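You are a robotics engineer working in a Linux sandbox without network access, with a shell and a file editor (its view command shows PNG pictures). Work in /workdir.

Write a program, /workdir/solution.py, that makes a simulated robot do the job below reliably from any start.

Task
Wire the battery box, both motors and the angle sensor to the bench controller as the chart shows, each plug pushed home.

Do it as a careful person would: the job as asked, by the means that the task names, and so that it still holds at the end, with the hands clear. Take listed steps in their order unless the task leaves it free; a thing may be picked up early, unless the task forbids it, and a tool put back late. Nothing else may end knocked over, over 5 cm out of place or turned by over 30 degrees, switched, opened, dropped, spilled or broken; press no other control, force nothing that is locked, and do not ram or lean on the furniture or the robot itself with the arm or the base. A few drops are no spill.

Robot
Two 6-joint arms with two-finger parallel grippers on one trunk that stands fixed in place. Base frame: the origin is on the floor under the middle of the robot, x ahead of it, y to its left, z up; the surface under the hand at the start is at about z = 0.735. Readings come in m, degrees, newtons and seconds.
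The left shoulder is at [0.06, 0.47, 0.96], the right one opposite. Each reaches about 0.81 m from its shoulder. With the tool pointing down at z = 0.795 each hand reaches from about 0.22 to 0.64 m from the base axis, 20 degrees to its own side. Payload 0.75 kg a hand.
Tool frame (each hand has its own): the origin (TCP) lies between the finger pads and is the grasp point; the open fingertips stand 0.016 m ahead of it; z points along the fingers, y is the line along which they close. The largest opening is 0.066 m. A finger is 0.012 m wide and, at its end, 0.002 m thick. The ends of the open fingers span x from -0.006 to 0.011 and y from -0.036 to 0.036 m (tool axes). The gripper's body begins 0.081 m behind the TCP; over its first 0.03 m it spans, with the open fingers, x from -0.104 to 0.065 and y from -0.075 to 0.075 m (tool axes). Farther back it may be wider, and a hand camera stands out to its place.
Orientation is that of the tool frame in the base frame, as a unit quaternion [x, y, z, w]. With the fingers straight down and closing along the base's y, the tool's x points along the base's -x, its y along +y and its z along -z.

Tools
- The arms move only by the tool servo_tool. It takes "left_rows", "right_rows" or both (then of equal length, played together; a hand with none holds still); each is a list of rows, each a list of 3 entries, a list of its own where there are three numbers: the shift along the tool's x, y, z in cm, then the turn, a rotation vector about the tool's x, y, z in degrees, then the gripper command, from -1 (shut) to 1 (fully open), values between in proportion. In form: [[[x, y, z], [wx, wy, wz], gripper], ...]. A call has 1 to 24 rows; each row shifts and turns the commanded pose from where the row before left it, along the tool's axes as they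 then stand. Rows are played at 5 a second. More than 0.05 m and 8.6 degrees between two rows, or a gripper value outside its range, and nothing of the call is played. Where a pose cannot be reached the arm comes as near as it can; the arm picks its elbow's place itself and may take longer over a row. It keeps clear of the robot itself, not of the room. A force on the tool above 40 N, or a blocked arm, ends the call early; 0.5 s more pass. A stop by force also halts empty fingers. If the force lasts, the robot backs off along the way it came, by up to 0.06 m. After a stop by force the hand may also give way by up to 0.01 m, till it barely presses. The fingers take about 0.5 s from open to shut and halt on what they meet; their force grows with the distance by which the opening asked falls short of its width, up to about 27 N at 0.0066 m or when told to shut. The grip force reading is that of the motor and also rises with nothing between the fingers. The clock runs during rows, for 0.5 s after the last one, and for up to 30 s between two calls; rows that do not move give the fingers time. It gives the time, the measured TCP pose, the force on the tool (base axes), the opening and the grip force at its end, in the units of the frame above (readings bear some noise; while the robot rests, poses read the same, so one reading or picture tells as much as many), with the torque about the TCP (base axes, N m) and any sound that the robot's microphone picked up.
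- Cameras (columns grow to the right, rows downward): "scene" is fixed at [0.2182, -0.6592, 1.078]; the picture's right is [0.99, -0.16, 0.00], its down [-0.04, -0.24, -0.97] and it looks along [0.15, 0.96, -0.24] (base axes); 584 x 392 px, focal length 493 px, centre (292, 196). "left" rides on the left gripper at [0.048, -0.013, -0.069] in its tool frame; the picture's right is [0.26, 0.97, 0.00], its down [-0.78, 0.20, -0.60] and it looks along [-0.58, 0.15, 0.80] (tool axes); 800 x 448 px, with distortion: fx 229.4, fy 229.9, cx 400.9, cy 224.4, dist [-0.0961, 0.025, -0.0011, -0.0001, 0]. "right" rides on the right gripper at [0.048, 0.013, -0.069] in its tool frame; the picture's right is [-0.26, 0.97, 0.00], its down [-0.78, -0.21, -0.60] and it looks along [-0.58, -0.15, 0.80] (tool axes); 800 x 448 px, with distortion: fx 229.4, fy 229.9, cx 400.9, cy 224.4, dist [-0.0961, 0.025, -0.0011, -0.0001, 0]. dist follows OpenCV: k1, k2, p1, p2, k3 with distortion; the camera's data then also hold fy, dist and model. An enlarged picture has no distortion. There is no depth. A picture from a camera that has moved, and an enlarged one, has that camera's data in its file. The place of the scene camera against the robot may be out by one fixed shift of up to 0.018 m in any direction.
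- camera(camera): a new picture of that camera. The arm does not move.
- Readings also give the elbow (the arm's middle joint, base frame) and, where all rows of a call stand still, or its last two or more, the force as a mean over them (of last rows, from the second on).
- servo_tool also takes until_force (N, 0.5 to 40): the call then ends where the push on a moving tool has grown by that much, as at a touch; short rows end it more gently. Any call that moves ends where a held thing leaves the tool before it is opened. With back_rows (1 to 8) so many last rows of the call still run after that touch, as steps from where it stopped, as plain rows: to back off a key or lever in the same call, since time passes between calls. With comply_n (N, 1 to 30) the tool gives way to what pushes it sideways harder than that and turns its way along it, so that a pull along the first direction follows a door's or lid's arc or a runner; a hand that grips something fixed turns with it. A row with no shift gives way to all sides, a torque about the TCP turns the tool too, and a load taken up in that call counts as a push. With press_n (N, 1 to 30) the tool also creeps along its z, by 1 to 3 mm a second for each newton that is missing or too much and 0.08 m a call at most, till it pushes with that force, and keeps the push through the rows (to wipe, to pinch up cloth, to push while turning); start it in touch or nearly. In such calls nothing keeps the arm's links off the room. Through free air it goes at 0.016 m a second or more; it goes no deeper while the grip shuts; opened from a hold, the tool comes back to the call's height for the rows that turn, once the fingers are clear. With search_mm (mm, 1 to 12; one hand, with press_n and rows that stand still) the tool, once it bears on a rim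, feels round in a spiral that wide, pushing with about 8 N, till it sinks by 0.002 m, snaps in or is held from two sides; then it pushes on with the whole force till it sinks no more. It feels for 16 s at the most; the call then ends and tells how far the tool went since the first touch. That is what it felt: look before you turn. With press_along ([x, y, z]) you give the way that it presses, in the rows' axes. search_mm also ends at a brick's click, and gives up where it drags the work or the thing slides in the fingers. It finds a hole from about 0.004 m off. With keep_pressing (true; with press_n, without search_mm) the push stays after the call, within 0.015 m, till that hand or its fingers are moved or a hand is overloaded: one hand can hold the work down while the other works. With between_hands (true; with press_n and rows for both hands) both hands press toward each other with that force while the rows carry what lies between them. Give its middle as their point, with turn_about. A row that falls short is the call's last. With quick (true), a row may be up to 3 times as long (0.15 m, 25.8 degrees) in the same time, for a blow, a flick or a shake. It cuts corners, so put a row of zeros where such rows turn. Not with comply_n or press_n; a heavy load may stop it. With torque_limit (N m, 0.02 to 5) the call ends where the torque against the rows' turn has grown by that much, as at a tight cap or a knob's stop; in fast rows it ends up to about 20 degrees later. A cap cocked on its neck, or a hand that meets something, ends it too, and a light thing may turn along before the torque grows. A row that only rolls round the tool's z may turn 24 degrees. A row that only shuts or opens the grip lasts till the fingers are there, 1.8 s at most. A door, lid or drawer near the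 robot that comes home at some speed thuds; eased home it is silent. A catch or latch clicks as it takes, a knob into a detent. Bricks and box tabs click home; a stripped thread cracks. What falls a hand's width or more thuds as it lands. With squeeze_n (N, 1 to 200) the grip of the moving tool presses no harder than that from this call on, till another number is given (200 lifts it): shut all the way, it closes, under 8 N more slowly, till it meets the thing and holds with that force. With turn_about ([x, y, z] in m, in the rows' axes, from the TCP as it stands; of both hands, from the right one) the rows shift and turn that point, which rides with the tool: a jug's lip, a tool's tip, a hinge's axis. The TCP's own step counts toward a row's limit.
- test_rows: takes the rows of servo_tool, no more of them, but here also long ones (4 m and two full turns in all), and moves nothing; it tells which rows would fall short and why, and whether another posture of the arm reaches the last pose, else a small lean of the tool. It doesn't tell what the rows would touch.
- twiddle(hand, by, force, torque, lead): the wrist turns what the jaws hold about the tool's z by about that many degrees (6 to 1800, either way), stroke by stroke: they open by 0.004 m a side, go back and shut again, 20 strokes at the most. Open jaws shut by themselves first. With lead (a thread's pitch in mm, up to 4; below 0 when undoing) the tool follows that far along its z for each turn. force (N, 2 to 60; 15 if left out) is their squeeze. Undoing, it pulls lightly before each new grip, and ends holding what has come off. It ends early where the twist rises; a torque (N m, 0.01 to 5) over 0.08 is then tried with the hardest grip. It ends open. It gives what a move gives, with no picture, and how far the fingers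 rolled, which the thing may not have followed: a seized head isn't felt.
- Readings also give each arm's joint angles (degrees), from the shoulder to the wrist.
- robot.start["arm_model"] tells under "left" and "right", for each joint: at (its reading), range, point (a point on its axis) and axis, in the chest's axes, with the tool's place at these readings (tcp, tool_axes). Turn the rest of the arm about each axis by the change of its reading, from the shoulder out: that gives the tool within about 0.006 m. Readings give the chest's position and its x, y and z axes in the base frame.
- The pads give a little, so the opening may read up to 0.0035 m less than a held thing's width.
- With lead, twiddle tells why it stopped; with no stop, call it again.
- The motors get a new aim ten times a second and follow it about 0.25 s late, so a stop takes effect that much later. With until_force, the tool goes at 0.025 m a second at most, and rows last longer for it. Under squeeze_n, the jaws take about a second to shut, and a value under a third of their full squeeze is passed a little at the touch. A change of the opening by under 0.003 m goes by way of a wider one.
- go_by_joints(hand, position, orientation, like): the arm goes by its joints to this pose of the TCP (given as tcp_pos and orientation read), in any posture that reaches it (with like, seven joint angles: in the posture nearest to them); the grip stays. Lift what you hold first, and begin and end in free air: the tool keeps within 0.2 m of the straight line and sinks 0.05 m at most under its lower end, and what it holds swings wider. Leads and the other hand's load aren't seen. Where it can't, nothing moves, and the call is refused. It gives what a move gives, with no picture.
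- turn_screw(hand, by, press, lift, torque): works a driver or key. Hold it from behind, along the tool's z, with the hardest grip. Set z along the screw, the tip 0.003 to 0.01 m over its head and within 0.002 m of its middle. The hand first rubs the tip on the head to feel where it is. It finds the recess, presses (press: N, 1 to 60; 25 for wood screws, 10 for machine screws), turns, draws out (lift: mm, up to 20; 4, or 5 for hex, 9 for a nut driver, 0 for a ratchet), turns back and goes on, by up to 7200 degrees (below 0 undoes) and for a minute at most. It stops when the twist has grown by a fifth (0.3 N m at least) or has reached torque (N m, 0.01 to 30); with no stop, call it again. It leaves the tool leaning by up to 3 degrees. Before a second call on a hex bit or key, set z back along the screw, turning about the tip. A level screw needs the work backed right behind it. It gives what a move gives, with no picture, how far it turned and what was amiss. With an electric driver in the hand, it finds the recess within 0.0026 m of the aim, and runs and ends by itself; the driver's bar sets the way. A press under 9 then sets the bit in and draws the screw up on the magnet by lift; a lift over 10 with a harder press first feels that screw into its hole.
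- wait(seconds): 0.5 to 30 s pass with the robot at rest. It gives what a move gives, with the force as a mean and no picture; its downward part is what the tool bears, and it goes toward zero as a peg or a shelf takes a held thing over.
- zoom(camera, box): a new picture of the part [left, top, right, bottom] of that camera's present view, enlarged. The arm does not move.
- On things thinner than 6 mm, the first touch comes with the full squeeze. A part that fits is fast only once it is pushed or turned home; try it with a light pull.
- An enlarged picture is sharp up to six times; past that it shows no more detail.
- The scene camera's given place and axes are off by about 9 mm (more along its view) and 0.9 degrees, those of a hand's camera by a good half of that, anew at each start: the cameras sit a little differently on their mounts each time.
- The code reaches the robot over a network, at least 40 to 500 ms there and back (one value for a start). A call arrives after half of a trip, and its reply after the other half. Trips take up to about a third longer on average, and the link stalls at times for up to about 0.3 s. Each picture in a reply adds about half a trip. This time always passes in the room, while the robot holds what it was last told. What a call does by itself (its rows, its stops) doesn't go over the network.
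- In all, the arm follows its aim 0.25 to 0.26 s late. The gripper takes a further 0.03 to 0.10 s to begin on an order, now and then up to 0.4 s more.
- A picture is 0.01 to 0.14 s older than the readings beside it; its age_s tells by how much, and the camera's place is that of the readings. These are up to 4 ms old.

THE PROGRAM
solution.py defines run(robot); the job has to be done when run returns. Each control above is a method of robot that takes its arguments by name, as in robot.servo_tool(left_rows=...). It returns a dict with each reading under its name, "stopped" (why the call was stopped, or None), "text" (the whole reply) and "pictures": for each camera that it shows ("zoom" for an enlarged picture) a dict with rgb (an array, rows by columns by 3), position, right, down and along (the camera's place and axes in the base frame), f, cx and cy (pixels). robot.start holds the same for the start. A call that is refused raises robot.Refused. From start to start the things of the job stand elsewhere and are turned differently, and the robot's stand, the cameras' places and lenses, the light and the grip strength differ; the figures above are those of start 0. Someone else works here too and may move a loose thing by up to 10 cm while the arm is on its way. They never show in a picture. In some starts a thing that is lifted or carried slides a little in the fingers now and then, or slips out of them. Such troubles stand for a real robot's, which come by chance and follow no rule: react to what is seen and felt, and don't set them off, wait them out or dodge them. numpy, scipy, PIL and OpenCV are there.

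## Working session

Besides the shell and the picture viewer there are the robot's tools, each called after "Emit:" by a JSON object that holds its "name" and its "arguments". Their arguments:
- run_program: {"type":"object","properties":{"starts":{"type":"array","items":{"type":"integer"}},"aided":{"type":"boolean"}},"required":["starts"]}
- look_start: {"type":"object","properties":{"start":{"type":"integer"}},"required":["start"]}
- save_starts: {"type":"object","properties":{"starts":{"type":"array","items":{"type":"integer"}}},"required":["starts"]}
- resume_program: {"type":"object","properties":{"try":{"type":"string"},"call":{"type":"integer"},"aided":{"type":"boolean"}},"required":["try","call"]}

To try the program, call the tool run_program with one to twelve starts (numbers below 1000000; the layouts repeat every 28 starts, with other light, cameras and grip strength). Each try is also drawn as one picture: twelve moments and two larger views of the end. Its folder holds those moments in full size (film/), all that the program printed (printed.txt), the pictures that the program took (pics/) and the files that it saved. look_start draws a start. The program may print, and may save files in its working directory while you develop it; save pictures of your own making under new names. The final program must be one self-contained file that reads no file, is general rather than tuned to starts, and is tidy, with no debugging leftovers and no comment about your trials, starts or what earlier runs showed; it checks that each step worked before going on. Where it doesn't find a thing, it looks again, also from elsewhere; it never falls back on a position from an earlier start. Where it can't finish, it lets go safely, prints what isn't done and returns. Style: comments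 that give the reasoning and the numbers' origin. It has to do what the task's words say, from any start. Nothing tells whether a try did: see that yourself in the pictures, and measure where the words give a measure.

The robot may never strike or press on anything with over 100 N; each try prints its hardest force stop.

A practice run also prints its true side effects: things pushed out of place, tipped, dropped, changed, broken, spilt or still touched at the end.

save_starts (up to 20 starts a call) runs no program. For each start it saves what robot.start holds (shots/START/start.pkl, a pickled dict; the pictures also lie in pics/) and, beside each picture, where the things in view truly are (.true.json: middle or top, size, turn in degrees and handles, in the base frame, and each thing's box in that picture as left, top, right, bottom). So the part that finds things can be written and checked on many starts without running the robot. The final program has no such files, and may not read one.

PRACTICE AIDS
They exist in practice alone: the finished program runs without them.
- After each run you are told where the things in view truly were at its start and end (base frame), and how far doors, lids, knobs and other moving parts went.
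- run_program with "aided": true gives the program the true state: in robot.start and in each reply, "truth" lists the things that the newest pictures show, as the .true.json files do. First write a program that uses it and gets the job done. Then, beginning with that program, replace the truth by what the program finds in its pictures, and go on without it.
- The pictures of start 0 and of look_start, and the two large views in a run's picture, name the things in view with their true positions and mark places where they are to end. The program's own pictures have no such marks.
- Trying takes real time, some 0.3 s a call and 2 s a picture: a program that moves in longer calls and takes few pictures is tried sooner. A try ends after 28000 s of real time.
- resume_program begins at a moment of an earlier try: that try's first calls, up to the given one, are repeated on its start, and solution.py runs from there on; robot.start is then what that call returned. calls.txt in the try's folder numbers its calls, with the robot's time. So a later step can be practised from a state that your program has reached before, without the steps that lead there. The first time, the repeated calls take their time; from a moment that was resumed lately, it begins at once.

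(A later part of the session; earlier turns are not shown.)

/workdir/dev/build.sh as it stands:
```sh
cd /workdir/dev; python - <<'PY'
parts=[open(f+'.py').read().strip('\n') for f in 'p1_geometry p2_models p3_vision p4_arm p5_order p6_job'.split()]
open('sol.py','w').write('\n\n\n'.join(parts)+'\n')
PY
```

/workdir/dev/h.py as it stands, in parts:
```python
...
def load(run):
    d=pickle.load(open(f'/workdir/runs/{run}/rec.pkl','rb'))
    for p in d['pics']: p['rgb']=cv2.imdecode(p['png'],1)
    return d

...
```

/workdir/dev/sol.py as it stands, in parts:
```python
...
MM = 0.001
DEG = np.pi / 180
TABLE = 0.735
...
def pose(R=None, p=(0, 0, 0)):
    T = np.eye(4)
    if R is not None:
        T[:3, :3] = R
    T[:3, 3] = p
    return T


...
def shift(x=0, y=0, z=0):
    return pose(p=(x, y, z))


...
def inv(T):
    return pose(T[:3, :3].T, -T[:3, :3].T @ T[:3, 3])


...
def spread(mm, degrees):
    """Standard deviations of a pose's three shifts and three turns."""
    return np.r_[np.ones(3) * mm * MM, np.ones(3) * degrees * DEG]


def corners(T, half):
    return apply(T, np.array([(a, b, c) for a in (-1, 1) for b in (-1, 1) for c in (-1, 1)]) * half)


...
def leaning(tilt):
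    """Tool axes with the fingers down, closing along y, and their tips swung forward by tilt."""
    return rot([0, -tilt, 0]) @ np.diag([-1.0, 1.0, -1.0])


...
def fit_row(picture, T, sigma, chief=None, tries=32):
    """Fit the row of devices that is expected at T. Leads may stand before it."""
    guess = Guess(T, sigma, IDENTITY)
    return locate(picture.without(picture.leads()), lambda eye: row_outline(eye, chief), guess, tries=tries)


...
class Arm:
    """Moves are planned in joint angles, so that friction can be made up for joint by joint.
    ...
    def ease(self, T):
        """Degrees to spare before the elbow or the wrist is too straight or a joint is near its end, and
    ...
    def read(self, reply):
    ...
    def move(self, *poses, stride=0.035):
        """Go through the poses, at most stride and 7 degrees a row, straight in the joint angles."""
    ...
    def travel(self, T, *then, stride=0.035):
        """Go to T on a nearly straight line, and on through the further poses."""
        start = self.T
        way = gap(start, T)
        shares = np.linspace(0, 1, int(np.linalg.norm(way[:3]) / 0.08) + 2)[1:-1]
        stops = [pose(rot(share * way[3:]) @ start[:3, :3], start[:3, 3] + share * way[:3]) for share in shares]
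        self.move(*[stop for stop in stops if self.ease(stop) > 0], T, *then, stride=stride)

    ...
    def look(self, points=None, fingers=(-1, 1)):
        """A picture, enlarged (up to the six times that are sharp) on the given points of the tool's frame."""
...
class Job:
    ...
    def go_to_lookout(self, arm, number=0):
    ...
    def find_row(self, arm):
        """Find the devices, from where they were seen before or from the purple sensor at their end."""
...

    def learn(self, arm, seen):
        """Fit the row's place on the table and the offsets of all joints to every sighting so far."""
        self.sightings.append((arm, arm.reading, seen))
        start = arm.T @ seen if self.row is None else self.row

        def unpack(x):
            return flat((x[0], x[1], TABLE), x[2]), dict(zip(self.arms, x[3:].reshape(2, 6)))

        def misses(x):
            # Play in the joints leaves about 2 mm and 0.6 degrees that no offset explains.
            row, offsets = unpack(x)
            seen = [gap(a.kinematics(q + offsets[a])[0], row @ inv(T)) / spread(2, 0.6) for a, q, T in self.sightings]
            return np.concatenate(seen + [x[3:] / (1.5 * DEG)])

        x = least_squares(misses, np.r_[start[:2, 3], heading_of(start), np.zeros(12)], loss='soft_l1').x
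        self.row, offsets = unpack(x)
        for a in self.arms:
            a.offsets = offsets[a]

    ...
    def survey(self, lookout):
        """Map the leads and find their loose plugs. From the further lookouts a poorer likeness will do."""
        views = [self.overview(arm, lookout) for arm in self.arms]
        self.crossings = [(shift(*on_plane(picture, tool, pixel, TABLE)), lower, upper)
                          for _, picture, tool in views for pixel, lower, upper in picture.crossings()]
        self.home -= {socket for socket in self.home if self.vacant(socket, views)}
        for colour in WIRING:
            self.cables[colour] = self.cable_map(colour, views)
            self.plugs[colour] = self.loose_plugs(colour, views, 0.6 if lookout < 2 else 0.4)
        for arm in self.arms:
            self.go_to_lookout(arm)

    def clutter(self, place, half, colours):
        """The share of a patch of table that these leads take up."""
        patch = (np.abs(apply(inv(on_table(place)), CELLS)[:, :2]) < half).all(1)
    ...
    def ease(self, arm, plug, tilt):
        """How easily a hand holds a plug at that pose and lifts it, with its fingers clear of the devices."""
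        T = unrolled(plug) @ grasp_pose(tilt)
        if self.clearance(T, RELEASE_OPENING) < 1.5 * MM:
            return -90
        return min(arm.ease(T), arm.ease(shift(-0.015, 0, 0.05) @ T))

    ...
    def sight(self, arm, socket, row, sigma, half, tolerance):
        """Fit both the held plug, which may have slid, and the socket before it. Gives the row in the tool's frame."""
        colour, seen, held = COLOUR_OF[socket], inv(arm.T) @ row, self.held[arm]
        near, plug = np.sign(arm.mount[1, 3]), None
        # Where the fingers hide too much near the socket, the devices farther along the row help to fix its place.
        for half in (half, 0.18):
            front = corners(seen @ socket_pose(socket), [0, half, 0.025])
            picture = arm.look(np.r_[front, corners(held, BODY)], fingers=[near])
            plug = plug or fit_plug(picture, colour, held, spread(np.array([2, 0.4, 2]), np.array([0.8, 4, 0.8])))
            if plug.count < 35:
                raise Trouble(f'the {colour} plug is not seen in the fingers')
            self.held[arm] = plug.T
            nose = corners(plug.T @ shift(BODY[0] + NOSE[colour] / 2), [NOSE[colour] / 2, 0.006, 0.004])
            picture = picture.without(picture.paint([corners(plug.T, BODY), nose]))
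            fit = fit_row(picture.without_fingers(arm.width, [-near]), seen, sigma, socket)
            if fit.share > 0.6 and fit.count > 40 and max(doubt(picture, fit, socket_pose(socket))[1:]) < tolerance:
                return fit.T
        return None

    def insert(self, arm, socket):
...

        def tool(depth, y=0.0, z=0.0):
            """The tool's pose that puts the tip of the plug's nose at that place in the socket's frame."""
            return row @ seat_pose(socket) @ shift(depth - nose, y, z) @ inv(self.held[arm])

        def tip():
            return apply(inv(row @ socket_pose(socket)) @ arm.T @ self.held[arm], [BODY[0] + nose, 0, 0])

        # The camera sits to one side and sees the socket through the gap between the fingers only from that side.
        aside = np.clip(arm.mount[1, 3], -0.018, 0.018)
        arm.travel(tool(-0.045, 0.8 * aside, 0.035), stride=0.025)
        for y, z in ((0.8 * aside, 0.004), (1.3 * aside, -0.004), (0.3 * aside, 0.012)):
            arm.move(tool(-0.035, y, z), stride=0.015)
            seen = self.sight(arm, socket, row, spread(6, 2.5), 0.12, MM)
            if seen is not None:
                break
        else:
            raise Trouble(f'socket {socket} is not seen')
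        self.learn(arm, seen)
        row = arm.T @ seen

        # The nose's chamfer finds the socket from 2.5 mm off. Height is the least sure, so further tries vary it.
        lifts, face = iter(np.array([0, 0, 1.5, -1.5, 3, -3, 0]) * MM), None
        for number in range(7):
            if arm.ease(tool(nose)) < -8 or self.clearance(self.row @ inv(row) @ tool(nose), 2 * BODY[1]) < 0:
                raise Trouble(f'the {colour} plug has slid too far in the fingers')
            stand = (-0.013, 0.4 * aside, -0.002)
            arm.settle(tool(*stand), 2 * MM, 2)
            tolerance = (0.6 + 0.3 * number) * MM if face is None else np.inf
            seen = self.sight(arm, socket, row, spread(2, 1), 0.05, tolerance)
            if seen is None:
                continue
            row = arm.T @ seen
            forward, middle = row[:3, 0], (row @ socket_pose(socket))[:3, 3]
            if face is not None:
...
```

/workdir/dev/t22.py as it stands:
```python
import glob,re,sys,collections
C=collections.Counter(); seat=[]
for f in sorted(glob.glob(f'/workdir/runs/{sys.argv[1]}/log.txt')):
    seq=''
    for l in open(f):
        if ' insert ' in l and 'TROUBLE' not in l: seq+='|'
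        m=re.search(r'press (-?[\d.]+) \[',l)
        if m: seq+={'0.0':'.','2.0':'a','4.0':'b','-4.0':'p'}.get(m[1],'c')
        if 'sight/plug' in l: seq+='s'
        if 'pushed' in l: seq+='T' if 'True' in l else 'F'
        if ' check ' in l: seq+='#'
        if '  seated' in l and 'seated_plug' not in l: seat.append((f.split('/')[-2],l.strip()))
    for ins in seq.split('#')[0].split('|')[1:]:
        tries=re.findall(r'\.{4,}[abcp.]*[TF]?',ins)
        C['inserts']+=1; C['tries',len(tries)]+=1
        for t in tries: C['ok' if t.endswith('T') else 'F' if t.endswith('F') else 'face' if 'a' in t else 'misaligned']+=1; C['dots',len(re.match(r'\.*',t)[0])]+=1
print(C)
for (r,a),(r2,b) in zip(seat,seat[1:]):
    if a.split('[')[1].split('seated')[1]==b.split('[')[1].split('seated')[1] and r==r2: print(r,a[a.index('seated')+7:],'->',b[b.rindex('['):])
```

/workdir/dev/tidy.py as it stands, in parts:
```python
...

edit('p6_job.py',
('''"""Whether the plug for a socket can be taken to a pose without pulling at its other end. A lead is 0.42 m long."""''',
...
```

```bash
cd /workdir/dev; ls ../shots | head -5; cat > t32.py <<'E'
import h,pickle,glob
from h import *
L=pickle.load(open('lay.pkl','rb'))
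class R: start=pickle.load(open(sorted(glob.glob('../shots/*/start.pkl'))[0],'rb'))
arms=[Arm(R,'right'),Arm(R,'left')]
rows=sorted({v[:2] for v in L.values()}); print(rows)
for tilt in (16,20,24,28):
  for dx,y,z in ((-0.08,0.17,0.1),(-0.08,0.24,0.1),(-0.08,0.1,0.1),(-0.1,0.17,0.1)):
    print(tilt,dx,y,z,[round(min(a.ease(shift(x*MM,yy*MM,TABLE)@pose(leaning(tilt*DEG),(dx,a.outward*y,z))) for x,yy in rows)) for a in arms])
E
python t32.py
```

```text
0
1
10
11
12
[(433, 17), (477, 115), (479, 70), (480, 16), (480, 71), (483, 12), (485, -91), (486, 65), (487, -38), (488, -91), (488, 4), (488, 10), (488, 21), (489, 6), (492, 10), (493, 19), (495, 71), (496, 67), (531, 8), (531, 18), (531, 69), (535, 17), (536, 65), (537, 15), (538, -81), (539, 9), (542, 15)]
16 -0.08 0.17 0.1 [23, 21]
16 -0.08 0.24 0.1 [18, 16]
16 -0.08 0.1 0.1 [29, 26]
16 -0.1 0.17 0.1 [22, 20]
20 -0.08 0.17 0.1 [19, 17]
20 -0.08 0.24 0.1 [13, 11]
20 -0.08 0.1 0.1 [26, 23]
20 -0.1 0.17 0.1 [18, 16]
24 -0.08 0.17 0.1 [16, 13]
24 -0.08 0.24 0.1 [9, 7]
24 -0.08 0.1 0.1 [23, 20]
24 -0.1 0.17 0.1 [16, 13]
28 -0.08 0.17 0.1 [14, 11]
28 -0.08 0.24 0.1 [6, 4]
28 -0.08 0.1 0.1 [21, 18]
28 -0.1 0.17 0.1 [14, 11]
```

```bash
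cd /workdir/dev; python - <<'E'
s=open('p6_job.py').read()
s=s.replace('''    def learn(self, arm, seen):
''','''    def find_offsets(self, arm):
        """Look at the devices from near by: from a lookout alone the hand's place there is up to 25 mm out."""
        for y in arm.outward * np.array([0.17, 0.1, 0.24]):
            arm.travel(self.row @ pose(leaning(20 * DEG), (-0.08, y, 0.11)))
            row = inv(arm.T) @ self.row
            fit = fit_row(arm.look(corners(row @ shift(0, y, 0.03), [0.04, 0.2, 0.03])), row, spread(12, 3), tries=72)
            if fit.count > 150 and fit.share > 0.8:
                self.learn(arm, fit.T)
                break
        self.go_to_lookout(arm)

    def learn(self, arm, seen):
''')
s=s.replace('''        for arm in self.arms:
            self.find_row(arm)
''','''        for arm in self.arms:
            self.find_row(arm)
        for arm in self.arms:
            self.find_offsets(arm)
''')
s=s.replace('''        # The camera sits to one side and sees the socket through the gap between the fingers only from that side.
        aside = np.clip(arm.mount[1, 3], -0.018, 0.018)
        arm.travel(tool(-0.045, 0.8 * aside, 0.035), stride=0.025)
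        for y, z in ((0.8 * aside, 0.004), (1.3 * aside, -0.004), (0.3 * aside, 0.012)):
            arm.move(tool(-0.035, y, z), stride=0.015)
            seen = self.sight(arm, socket, row, spread(6, 2.5), 0.12, MM)
''','''        # The camera sits outside one pad, and sees the socket between the fingers only if the hand stands off that way.
        side, aside = np.sign(arm.mount[1, 3]), np.clip(abs(arm.mount[1, 3]) - arm.width / 2, 2 * MM, 12 * MM)
        arm.travel(tool(-0.045, side * 1.6 * aside, 0.035), stride=0.025)
        for y, z, mm in ((0, 0.004, 6), (0.007, -0.004, 9), (-0.007, 0.012, 9)):
            arm.move(tool(-0.035, side * (1.6 * aside + y), z), stride=0.015)
            seen = self.sight(arm, socket, row, spread(mm, 2.5), 0.12, MM)
''')
s=s.replace("stand = (-0.013, 0.4 * aside, -0.002)","stand = (-0.013, side * aside, -0.002)")
s=s.replace("if fit.share > 0.6 and fit.count > 40 and max(doubt","if fit.share > 0.72 and fit.count > 40 and max(doubt")
open('p6_job.py','w').write(s)
E
sh build.sh; awk 'length>120' sol.py; cat stub.py; diff stub.py ../solution.py && echo stub in place
```

```text
import sys; sys.path.insert(0,'/workdir/dev')
from h import main as run
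stub in place
```

Emit:
{"name": "run_program", "arguments": {"starts": [178,89,103,4,177,157]}}

```text
start 178: the program ran to its end; ended at 755 s after 456 calls; force stops 0; side effects: none; picture: runs/036_start178/film.png
truly, at the start (base frame, m): red lead middle [0.306, 0.272, 0.738]; red plug middle [0.429, 0.258, 0.742], turned -121.0 degrees; red plug middle [0.354, 0.176, 0.742], turned -121.0 degrees; yellow lead middle [0.336, -0.013, 0.738]; yellow plug middle [0.44, 0.039, 0.742], turned -90.0 degrees; yellow plug middle [0.44, -0.065, 0.742], turned -90.0 degrees; blue lead middle [0.344, 0.154, 0.738]; blue plug middle [0.45, 0.107, 0.742], turned -88.0 degrees; blue plug middle [0.446, 0.211, 0.742], turned -88.0 degrees; green lead middle [0.284, -0.197, 0.738]; green plug middle [0.4, -0.206, 0.742], turned -68.0 degrees; green plug middle [0.36, -0.11, 0.742], turned -68.0 degrees; fork post middle [0.404, 0.555, 0.8], turned -90.0 degrees
truly, at the end (base frame, m): red lead middle [0.424, 0.242, 0.748]; red plug middle [0.519, 0.335, 0.764], turned -90.0 degrees; red plug middle [0.52, 0.15, 0.765], turned -89.0 degrees; yellow lead middle [0.421, 0.157, 0.749]; yellow plug middle [0.521, 0.235, 0.765], turned -89.0 degrees; yellow plug middle [0.521, 0.082, 0.765], turned -90.0 degrees; blue lead middle [0.43, 0.008, 0.749]; blue plug middle [0.521, -0.105, 0.765], turned -90.0 degrees; blue plug middle [0.521, 0.116, 0.765], turned -90.0 degrees; green lead middle [0.424, -0.113, 0.748]; green plug middle [0.521, -0.205, 0.765], turned -89.0 degrees; green plug middle [0.521, -0.02, 0.765], turned -90.0 degrees
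Trying again: the yellow plug has slid too far in the fingers.
All eight plugs are home.

start 89: the program ran to its end; ended at 644 s after 437 calls; force stops 0; side effects: none; picture: runs/036_start89/film.png
truly, at the start (base frame, m): red lead middle [0.298, 0.149, 0.738]; red plug middle [0.395, 0.208, 0.742], turned -86.0 degrees; red plug middle [0.405, 0.104, 0.742], turned -86.0 degrees; yellow lead middle [0.294, -0.129, 0.739]; yellow plug middle [0.377, -0.048, 0.742], turned -71.0 degrees; yellow plug middle [0.409, -0.147, 0.742], turned -73.0 degrees; blue lead middle [0.258, 0.112, 0.739]; blue plug middle [0.361, 0.057, 0.742], turned -91.0 degrees; blue plug middle [0.363, 0.161, 0.742], turned -91.0 degrees; green lead middle [0.303, -0.158, 0.738]; green plug middle [0.4, -0.203, 0.742], turned -83.0 degrees; green plug middle [0.414, -0.097, 0.742], turned -83.0 degrees; fork post middle [0.354, 0.505, 0.8], turned -90.0 degrees; throwing ball middle [0.354, 0.577, 0.769], turned 90.0 degrees
truly, at the end (base frame, m): red lead middle [0.374, 0.193, 0.748]; red plug middle [0.47, 0.285, 0.765], turned -90.0 degrees; red plug middle [0.469, 0.1, 0.765], turned -90.0 degrees; yellow lead middle [0.371, 0.107, 0.75]; yellow plug middle [0.471, 0.185, 0.765], turned -90.0 degrees; yellow plug middle [0.471, 0.032, 0.765], turned -91.0 degrees; blue lead middle [0.38, -0.044, 0.75]; blue plug middle [0.471, -0.155, 0.765], turned -90.0 degrees; blue plug middle [0.471, 0.066, 0.765], turned -90.0 degrees; green lead middle [0.374, -0.162, 0.749]; green plug middle [0.471, -0.255, 0.765], turned -91.0 degrees; green plug middle [0.471, -0.07, 0.765], turned -90.0 degrees; fork post middle [0.354, 0.505, 0.8], turned -90.0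 degrees
Trying again: the right hand has come down on something.
Trying again: the left arm was stopped: out of reach.
All eight plugs are home.

start 103: the program ran to its end; ended at 619 s after 403 calls; force stops 0; side effects: none; picture: runs/036_start103/film.png
truly, at the start (base frame, m): red lead middle [0.383, 0.353, 0.738]; red plug middle [0.497, 0.362, 0.742], turned -112.0 degrees; red plug middle [0.458, 0.266, 0.742], turned -112.0 degrees; yellow lead middle [0.354, -0.047, 0.738]; yellow plug middle [0.458, 0.005, 0.742], turned -90.0 degrees; yellow plug middle [0.458, -0.099, 0.742], turned -90.0 degrees; blue lead middle [0.311, 0.109, 0.738]; blue plug middle [0.415, 0.059, 0.742], turned -89.0 degrees; blue plug middle [0.414, 0.163, 0.742], turned -89.0 degrees; green lead middle [0.286, -0.278, 0.738]; green plug middle [0.4, -0.302, 0.742], turned -75.0 degrees; green plug middle [0.373, -0.201, 0.742], turned -75.0 degrees
truly, at the end (base frame, m): red lead middle [0.423, 0.192, 0.751]; red plug middle [0.52, 0.285, 0.765], turned -90.0 degrees; red plug middle [0.519, 0.1, 0.765], turned -91.0 degrees; yellow lead middle [0.421, 0.108, 0.749]; yellow plug middle [0.521, 0.185, 0.765], turned -89.0 degrees; yellow plug middle [0.521, 0.032, 0.766], turned -89.0 degrees; blue lead middle [0.429, -0.045, 0.75]; blue plug middle [0.521, -0.155, 0.765], turned -91.0 degrees; blue plug middle [0.521, 0.066, 0.765], turned -89.0 degrees; green lead middle [0.424, -0.163, 0.749]; green plug middle [0.521, -0.255, 0.765], turned -89.0 degrees; green plug middle [0.521, -0.07, 0.765], turned -90.0 degrees; fork post middle [0.404, 0.505, 0.8], turned -90.0 degrees
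All eight plugs are home.

start 4: the program ran to its end; ended at 653 s after 426 calls; force stops 0; side effects: none; picture: runs/036_start4/film.png
truly, at the start (base frame, m): red lead middle [0.384, 0.321, 0.738]; red plug middle [0.494, 0.356, 0.742], turned -100.0 degrees; red plug middle [0.476, 0.253, 0.742], turned -100.0 degrees; yellow lead middle [0.326, -0.067, 0.738]; yellow plug middle [0.435, -0.025, 0.742], turned -96.0 degrees; yellow plug middle [0.425, -0.129, 0.742], turned -96.0 degrees; blue lead middle [0.344, 0.111, 0.738]; blue plug middle [0.427, 0.03, 0.742], turned -108.0 degrees; blue plug middle [0.459, 0.129, 0.742], turned -108.0 degrees; green lead middle [0.377, -0.304, 0.738]; green plug middle [0.492, -0.322, 0.742], turned -72.0 degrees; green plug middle [0.46, -0.223, 0.742], turned -72.0 degrees; fork post middle [0.404, 0.505, 0.8], turned -90.0 degrees
truly, at the end (base frame, m): red lead middle [0.423, 0.192, 0.752]; red plug middle [0.519, 0.285, 0.766], turned -89.0 degrees; red plug middle [0.519, 0.1, 0.765], turned -90.0 degrees; yellow lead middle [0.421, 0.108, 0.749]; yellow plug middle [0.521, 0.185, 0.765], turned -89.0 degrees; yellow plug middle [0.521, 0.032, 0.765], turned -90.0 degrees; blue lead middle [0.429, -0.045, 0.749]; blue plug middle [0.521, -0.155, 0.765], turned -90.0 degrees; blue plug middle [0.521, 0.066, 0.764], turned -90.0 degrees; green lead middle [0.424, -0.164, 0.747]; green plug middle [0.521, -0.255, 0.765], turned -89.0 degrees; green plug middle [0.521, -0.07, 0.764], turned -89.0 degrees; fork post middle [0.404, 0.505, 0.8], turned -90.0 degrees
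All eight plugs are home.

start 177: the program ran to its end; ended at 739 s after 427 calls; force stops 0; side effects: none; picture: runs/036_start177/film.png
truly, at the start (base frame, m): red lead middle [0.33, 0.32, 0.738]; red plug middle [0.438, 0.359, 0.742], turned -97.0 degrees; red plug middle [0.425, 0.256, 0.742], turned -97.0 degrees; yellow lead middle [0.284, -0.036, 0.738]; yellow plug middle [0.4, -0.036, 0.742], turned -117.0 degrees; yellow plug middle [0.354, -0.129, 0.742], turned -117.0 degrees; blue lead middle [0.26, 0.049, 0.739]; blue plug middle [0.373, 0.022, 0.742], turned -76.0 degrees; blue plug middle [0.35, 0.124, 0.742], turned -77.0 degrees; green lead middle [0.314, -0.184, 0.738]; green plug middle [0.389, -0.272, 0.742], turned -114.0 degrees; green plug middle [0.432, -0.177, 0.742], turned -114.0 degrees; wiring chart middle [0.707, 0.018, 0.868], turned -96.0 degrees; fork post middle [0.354, 0.505, 0.8], turned -90.0 degrees
truly, at the end (base frame, m): red lead middle [0.374, 0.192, 0.751]; red plug middle [0.47, 0.285, 0.765], turned -90.0 degrees; red plug middle [0.47, 0.1, 0.765], turned -89.0 degrees; yellow lead middle [0.371, 0.109, 0.749]; yellow plug middle [0.471, 0.185, 0.765], turned -90.0 degrees; yellow plug middle [0.471, 0.032, 0.765], turned -89.0 degrees; blue lead middle [0.379, -0.044, 0.751]; blue plug middle [0.471, -0.155, 0.766], turned -90.0 degrees; blue plug middle [0.471, 0.066, 0.765], turned -89.0 degrees; green lead middle [0.374, -0.165, 0.749]; green plug middle [0.471, -0.255, 0.765], turned -90.0 degrees; green plug middle [0.471, -0.07, 0.766], turned -90.0 degrees; fork post middle [0.354, 0.505, 0.8], turned -90.0 degrees
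All eight plugs are home.

start 157: the program ran to its end; ended at 685 s after 434 calls; force stops 0; side effects: none; picture: runs/036_start157/film.png
truly, at the start (base frame, m): red lead middle [0.295, 0.23, 0.738]; red plug middle [0.379, 0.308, 0.742], turned -74.0 degrees; red plug middle [0.408, 0.208, 0.742], turned -74.0 degrees; yellow lead middle [0.306, -0.144, 0.738]; yellow plug middle [0.376, -0.051, 0.742], turned -64.0 degrees; yellow plug middle [0.422, -0.145, 0.742], turned -64.0 degrees; blue lead middle [0.258, 0.034, 0.738]; blue plug middle [0.373, 0.023, 0.742], turned -69.0 degrees; blue plug middle [0.336, 0.12, 0.742], turned -69.0 degrees; green lead middle [0.296, -0.271, 0.738]; green plug middle [0.407, -0.306, 0.742], turned -81.0 degrees; green plug middle [0.39, -0.203, 0.742], turned -81.0 degrees
truly, at the end (base frame, m): red lead middle [0.374, 0.194, 0.749]; red plug middle [0.469, 0.285, 0.765], turned -91.0 degrees; red plug middle [0.469, 0.1, 0.765], turned -91.0 degrees; yellow lead middle [0.371, 0.109, 0.749]; yellow plug middle [0.471, 0.185, 0.765], turned -90.0 degrees; yellow plug middle [0.471, 0.032, 0.766], turned -89.0 degrees; blue lead middle [0.379, -0.044, 0.75]; blue plug middle [0.471, -0.155, 0.765], turned -91.0 degrees; blue plug middle [0.471, 0.066, 0.766], turned -89.0 degrees; green lead middle [0.374, -0.163, 0.749]; green plug middle [0.471, -0.255, 0.765], turned -90.0 degrees; green plug middle [0.471, -0.07, 0.765], turned -90.0 degrees; fork post middle [0.354, 0.505, 0.8], turned -90.0 degrees
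All eight plugs are home.
```

```bash
cd /workdir/dev; python summ.py '036_*'; python t22.py '036_*'; python t30.py '036_*' | head -16; grep -h find_offsets ../runs/036_*/log.txt; for r in 178 89; do grep -B14 -m2 TROUBLE ../runs/036_start$r/log.txt | cut -c1-150; echo; done; grep -B10 -A3 'out of reach' ../runs/036_start89/log.txt | cut -c1-400 | head -20
```

```text
036_4  win B>50_ 2 ang cat_ B cat A PWR bat |+ 426
036_89  cat>-25_ A bat PWR win? ang win_ win B? B 2 cat | 437
036_103  cat_ A>200_ win A cat B PWR bat 2 ang | 403
036_157  cat bat PWR A>-100_ win_ win A_ A B 2 ang |+ 434
036_177  cat A>-100_ win A_ A ang PWR bat B 2 |+ 427
036_178  win 2 ang B>75_ cat_ B?_ B cat A bat PWR |+ 456
rounds,tugs,relays,pops,troubles,repush,calls [64, 0, 14, 0, 3, 4, 2583]
Counter({'inserts': 49, 'ok': 48, ('tries', 1): 47, ('dots', 4): 38, ('dots', 5): 11, ('tries', 2): 1, 'face': 1, ('tries', 0): 1})
036_start157 angle sensor [-1.2 -0.5 -0.3 -1.2 -0.3  1.6] -> [-0.1 -0.4 -0.2  1.3  0.9  0.3]
036_start177 catch motor [-0.9 -0.1 -0.2  0.6  1.6 -0.9] -> [-0.1 -0.2 -0.2  1.9  4.1 -0.6]
036_start178 battery box [-0.8 -0.1 -0.2 -1.2  0.5  0.1] -> [-0.6 -0.2 -0.2 -0.8 -0.5  0.6]
036_start4 winch motor [-1.6  0.2 -0.2  0.2  0.9  0.2] -> [-0.  -0.2 -0.4  1.4  0.5  1.2]
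hover 0 16 [ 4.5  5.7  9.5 11.7]
     036_start157 right [ 2.7  2.3  6.2  2.5  0.2 -0.6]
     036_start157 left [ 3.6 -3.4  2.9  0.  -0.1 -0. ]
     036_start177 right [-1.6  2.1  4.9  5.6  2.  -1. ]
     036_start103 right [-0.2 -3.9  3.9 -1.9  1.6 -0.5]
hover 1 22 [3.3 5.  8.2 9.9]
hover 2 26 [ 3.2  6.3  7.9 11.6]
sight 0 12 [4.1 4.7 6.7 7.9]
     036_start157 left [-7.1 -3.3  1.  -0.5 -0.7 -0.4]
     036_start89 left [-3.8 -1.4 -4.1 -0.4  2.4 -0.2]
     036_start103 left [-4.6 -0.1 -0.9 -1.2 -0.2 -0.3]
     036_start4 left [-4.1  1.1 -1.5  0.1  2.   0.2]
sight 1 12 [3.2 4.9 6.8 8.1]
sight 2 25 [2.  3.7 4.8 6.8]
far 41 [ 0  0  0  0  0  0  2 39]
     036_start89 [362]   sight/row: 99/117 change [-1.7  0.9 -1.8  0.5  1.   1.2]
[10]   find_offsets/row: 264/265 change [ 1.1  0.3 -0.1  0.2 -0.8 -0.3]
[14]   find_offsets/row: 250/256 change [ -6.2 -10.3  -2.5  -0.1  -0.5  -0.6]
[10]   find_offsets/row: 255/256 change [-7.3  3.9 -0.5 -0.  -0.7  0.7]
[14]   find_offsets/row: 226/234 change [-10.1  -8.2  -3.1  -0.2  -1.1  -0.6]
[10]   find_offsets/row: 315/323 change [ 1.6  2.2  3.8 -0.1 -1.5 -0.2]
[14]   find_offsets/row: 154/160 change [-7.6 -3.2  2.7 -0.2  0.7 -0.4]
[10]   find_offsets/row: 124/129 change [-21.8  -6.   -6.   -1.    0.1   0.7]
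[12]   find_offsets/row: 177/180 change [-21.6  -5.3  -6.   -0.7   0.2   0.7]
[16]   find_offsets/row: 256/265 change [ -3.2 -16.5  -6.   -0.7  -0.7   0.1]
[10]   find_offsets/row: 265/266 change [-10.    2.5   1.7  -0.3  -0.7   0.5]
[14]   find_offsets/row: 311/316 change [-3.7  6.5  3.9  0.6 -0.5 -0.8]
[10]   find_offsets/row: 299/299 change [ 5.2  5.3 -2.2 -0.  -1.2  0. ]
[14]   find_offsets/row: 304/308 change [-6.  -2.6 -3.  -0.2 -0.9 -0.4]
[204] connect [333 138 741]@-62 B None
[204] hover left yellow [333 138 741]@-62 0.209
[206]   hover/plug: 131/132 change [ 6.  -1.7  3.7 -2.6  1.3  0.1]
[209]   grip/plug: 128/129 change [ 0.3 -0.1 -0.   1.2 -0.5  0.3]
[211]      press shut 0.0149 [334 134 759]@119 F [1.  0.7 4.3]
[211]   width 0.0149 held off [-0.8  0.  -0.1  0.   0.3  0. ] F [1.  0.7 4.3]
[213] insert left B
[216]   sight/plug: 77/93 change [ 1.7 -0.1 -1.4  0.9 -9.  -0.1]
[216]   sight/row: 100/103 change [-4.   0.2 -2.9  0.4  1.6  0.4]
[216]   sight/doubt [5. 1. 3.]
[216]   row [533  65 735]@-0 [-1.1  0.2 -0.4  2.2  1.5 -4.2]
[218]   sight/plug: 94/95 change [-0.   0.1 -0.6  0.7 -7.  -0.5]
[218]   sight/row: 88/88 change [ 0.1 -0.3  1.1  0.2 -0.8 -0.6]
[218]   sight/doubt [6. 1. 5.]
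[218] TROUBLE in insert the yellow plug has slid too far in the fingers
[218] TROUBLE in connect the yellow plug has slid too far in the fingers

[163]   pushed True
[166]   overview/row: 411/413 change [2.8 0.2 6.5 1.  0.3 0.2]
[167]   overview/row: 375/376 change [ 2.9 -0.2  2.3 -0.1 -0.   0.3]
[168]   find_plug/plug: 128/128 change [ 0.7  0.2 -2.   0.9  1.2  3.1]
[169]   find_plug/plug: 128/128 change [ 0.9 -0.2 -0.5  0.1  2.1  1.3]
[170]   find_plug/plug: 132/135 change [-1.   2.3 -2.8  2.1 -0.1 -5. ]
[171]   find_plug/plug: 123/129 change [ 2.3  0.4 -1.4  0.   2.3 -7.8]
[172]   find_plug/plug: 125/130 change [-0.2 -0.1 -1.  -2.4  2.   5.7]
[172] survey -> yellow[[ 404 -150  741]@16, [373 -50 740]@18] blue[[342 -25 739]@-35] green[[ 395 -206  741]@6, [ 410 -100  741]@7] g<y cpu 59
[172] connect [373 -50 740]@18 winch motor None
[172]   place [382  10 742]@30
[172] hover right yellow [373 -50 740]@18 0.349
[174]   hover/plug: 130/130 change [ 0.3 -0.2  2.7 -0.9 -0.6 -0.2]
[178]   grip/plug: 116/126 change [-0.1 -0.5  0.1 -0.   0.2  0. ]
[181] TROUBLE in grip the right hand has come down on something
[181] TROUBLE in connect the right hand has come down on something

[287]   pushed True
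[290]   overview/row: 342/343 change [ 3.5  0.   6.1  0.9  0.3 -0.2]
[291]   overview/row: 350/352 change [ 2.5 -0.2  2.6 -0.2  0.1  0.3]
[292]   find_plug/plug: 120/129 change [ 2.3  0.3 -1.6  5.1 -5.7 23.6]
[293]   find_plug/plug: 101/101 change [-0.4  1.6 -2.3  2.2  0.7  1. ]
[294]   find_plug/plug: 121/121 change [-1.2  0.2 -1.6 -1.   2.7 -3.7]
[294] survey -> yellow[[ 396 -117  740]@-67] blue[[361 -23 740]@-44] green[[408 -85 740]@26] b<y r<y g<y cpu 91
[294] connect [ 396 -117  740]@-67 B None
[294] hover left yellow [ 396 -117  740]@-67 0.489
[297]   hover/plug: 118/122 change [ 1.8 -3.3  5.  -0.4 14.2  7.3]
[301]    ! None ['left hand out of reach, approached as far as the arm can: row 2 (row 2: joint 2 at its end (1 is at the shoulder); short by 0.008 m and 0.0 degrees)']
[301] TROUBLE in grip the left arm was stopped: out of reach
[301] TROUBLE in connect the left arm was stopped: out of reach
[308]   overview/row: 258/259 change [ 1.8  0.3  1.3  0.  -0.4 -0. ]
[310]   overview/row: 324/326 change [ 1.3 -0.7  1.5  0.   0.2  0.2]
[311]   find_plug/plug: 127/128 change [-2.4 -2.9 -0.5  5.1  4.6  1.2]
```

```bash
cd /workdir/dev; python - <<'E'
s=open('p6_job.py').read()
s=s.replace("if fit.count > 150 and fit.share > 0.8:\n                self.learn(arm, fit.T)\n                break","if fit.count > 100 and fit.share > 0.8:\n                self.learn(arm, fit.T)\n                break")
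open('p6_job.py','w').write(s)
E
sh build.sh; cp sol.py banked36.py; grep -n "fit.count > 100" sol.py
```

```text
953:            if fit.count > 100 and fit.share > 0.8:
```

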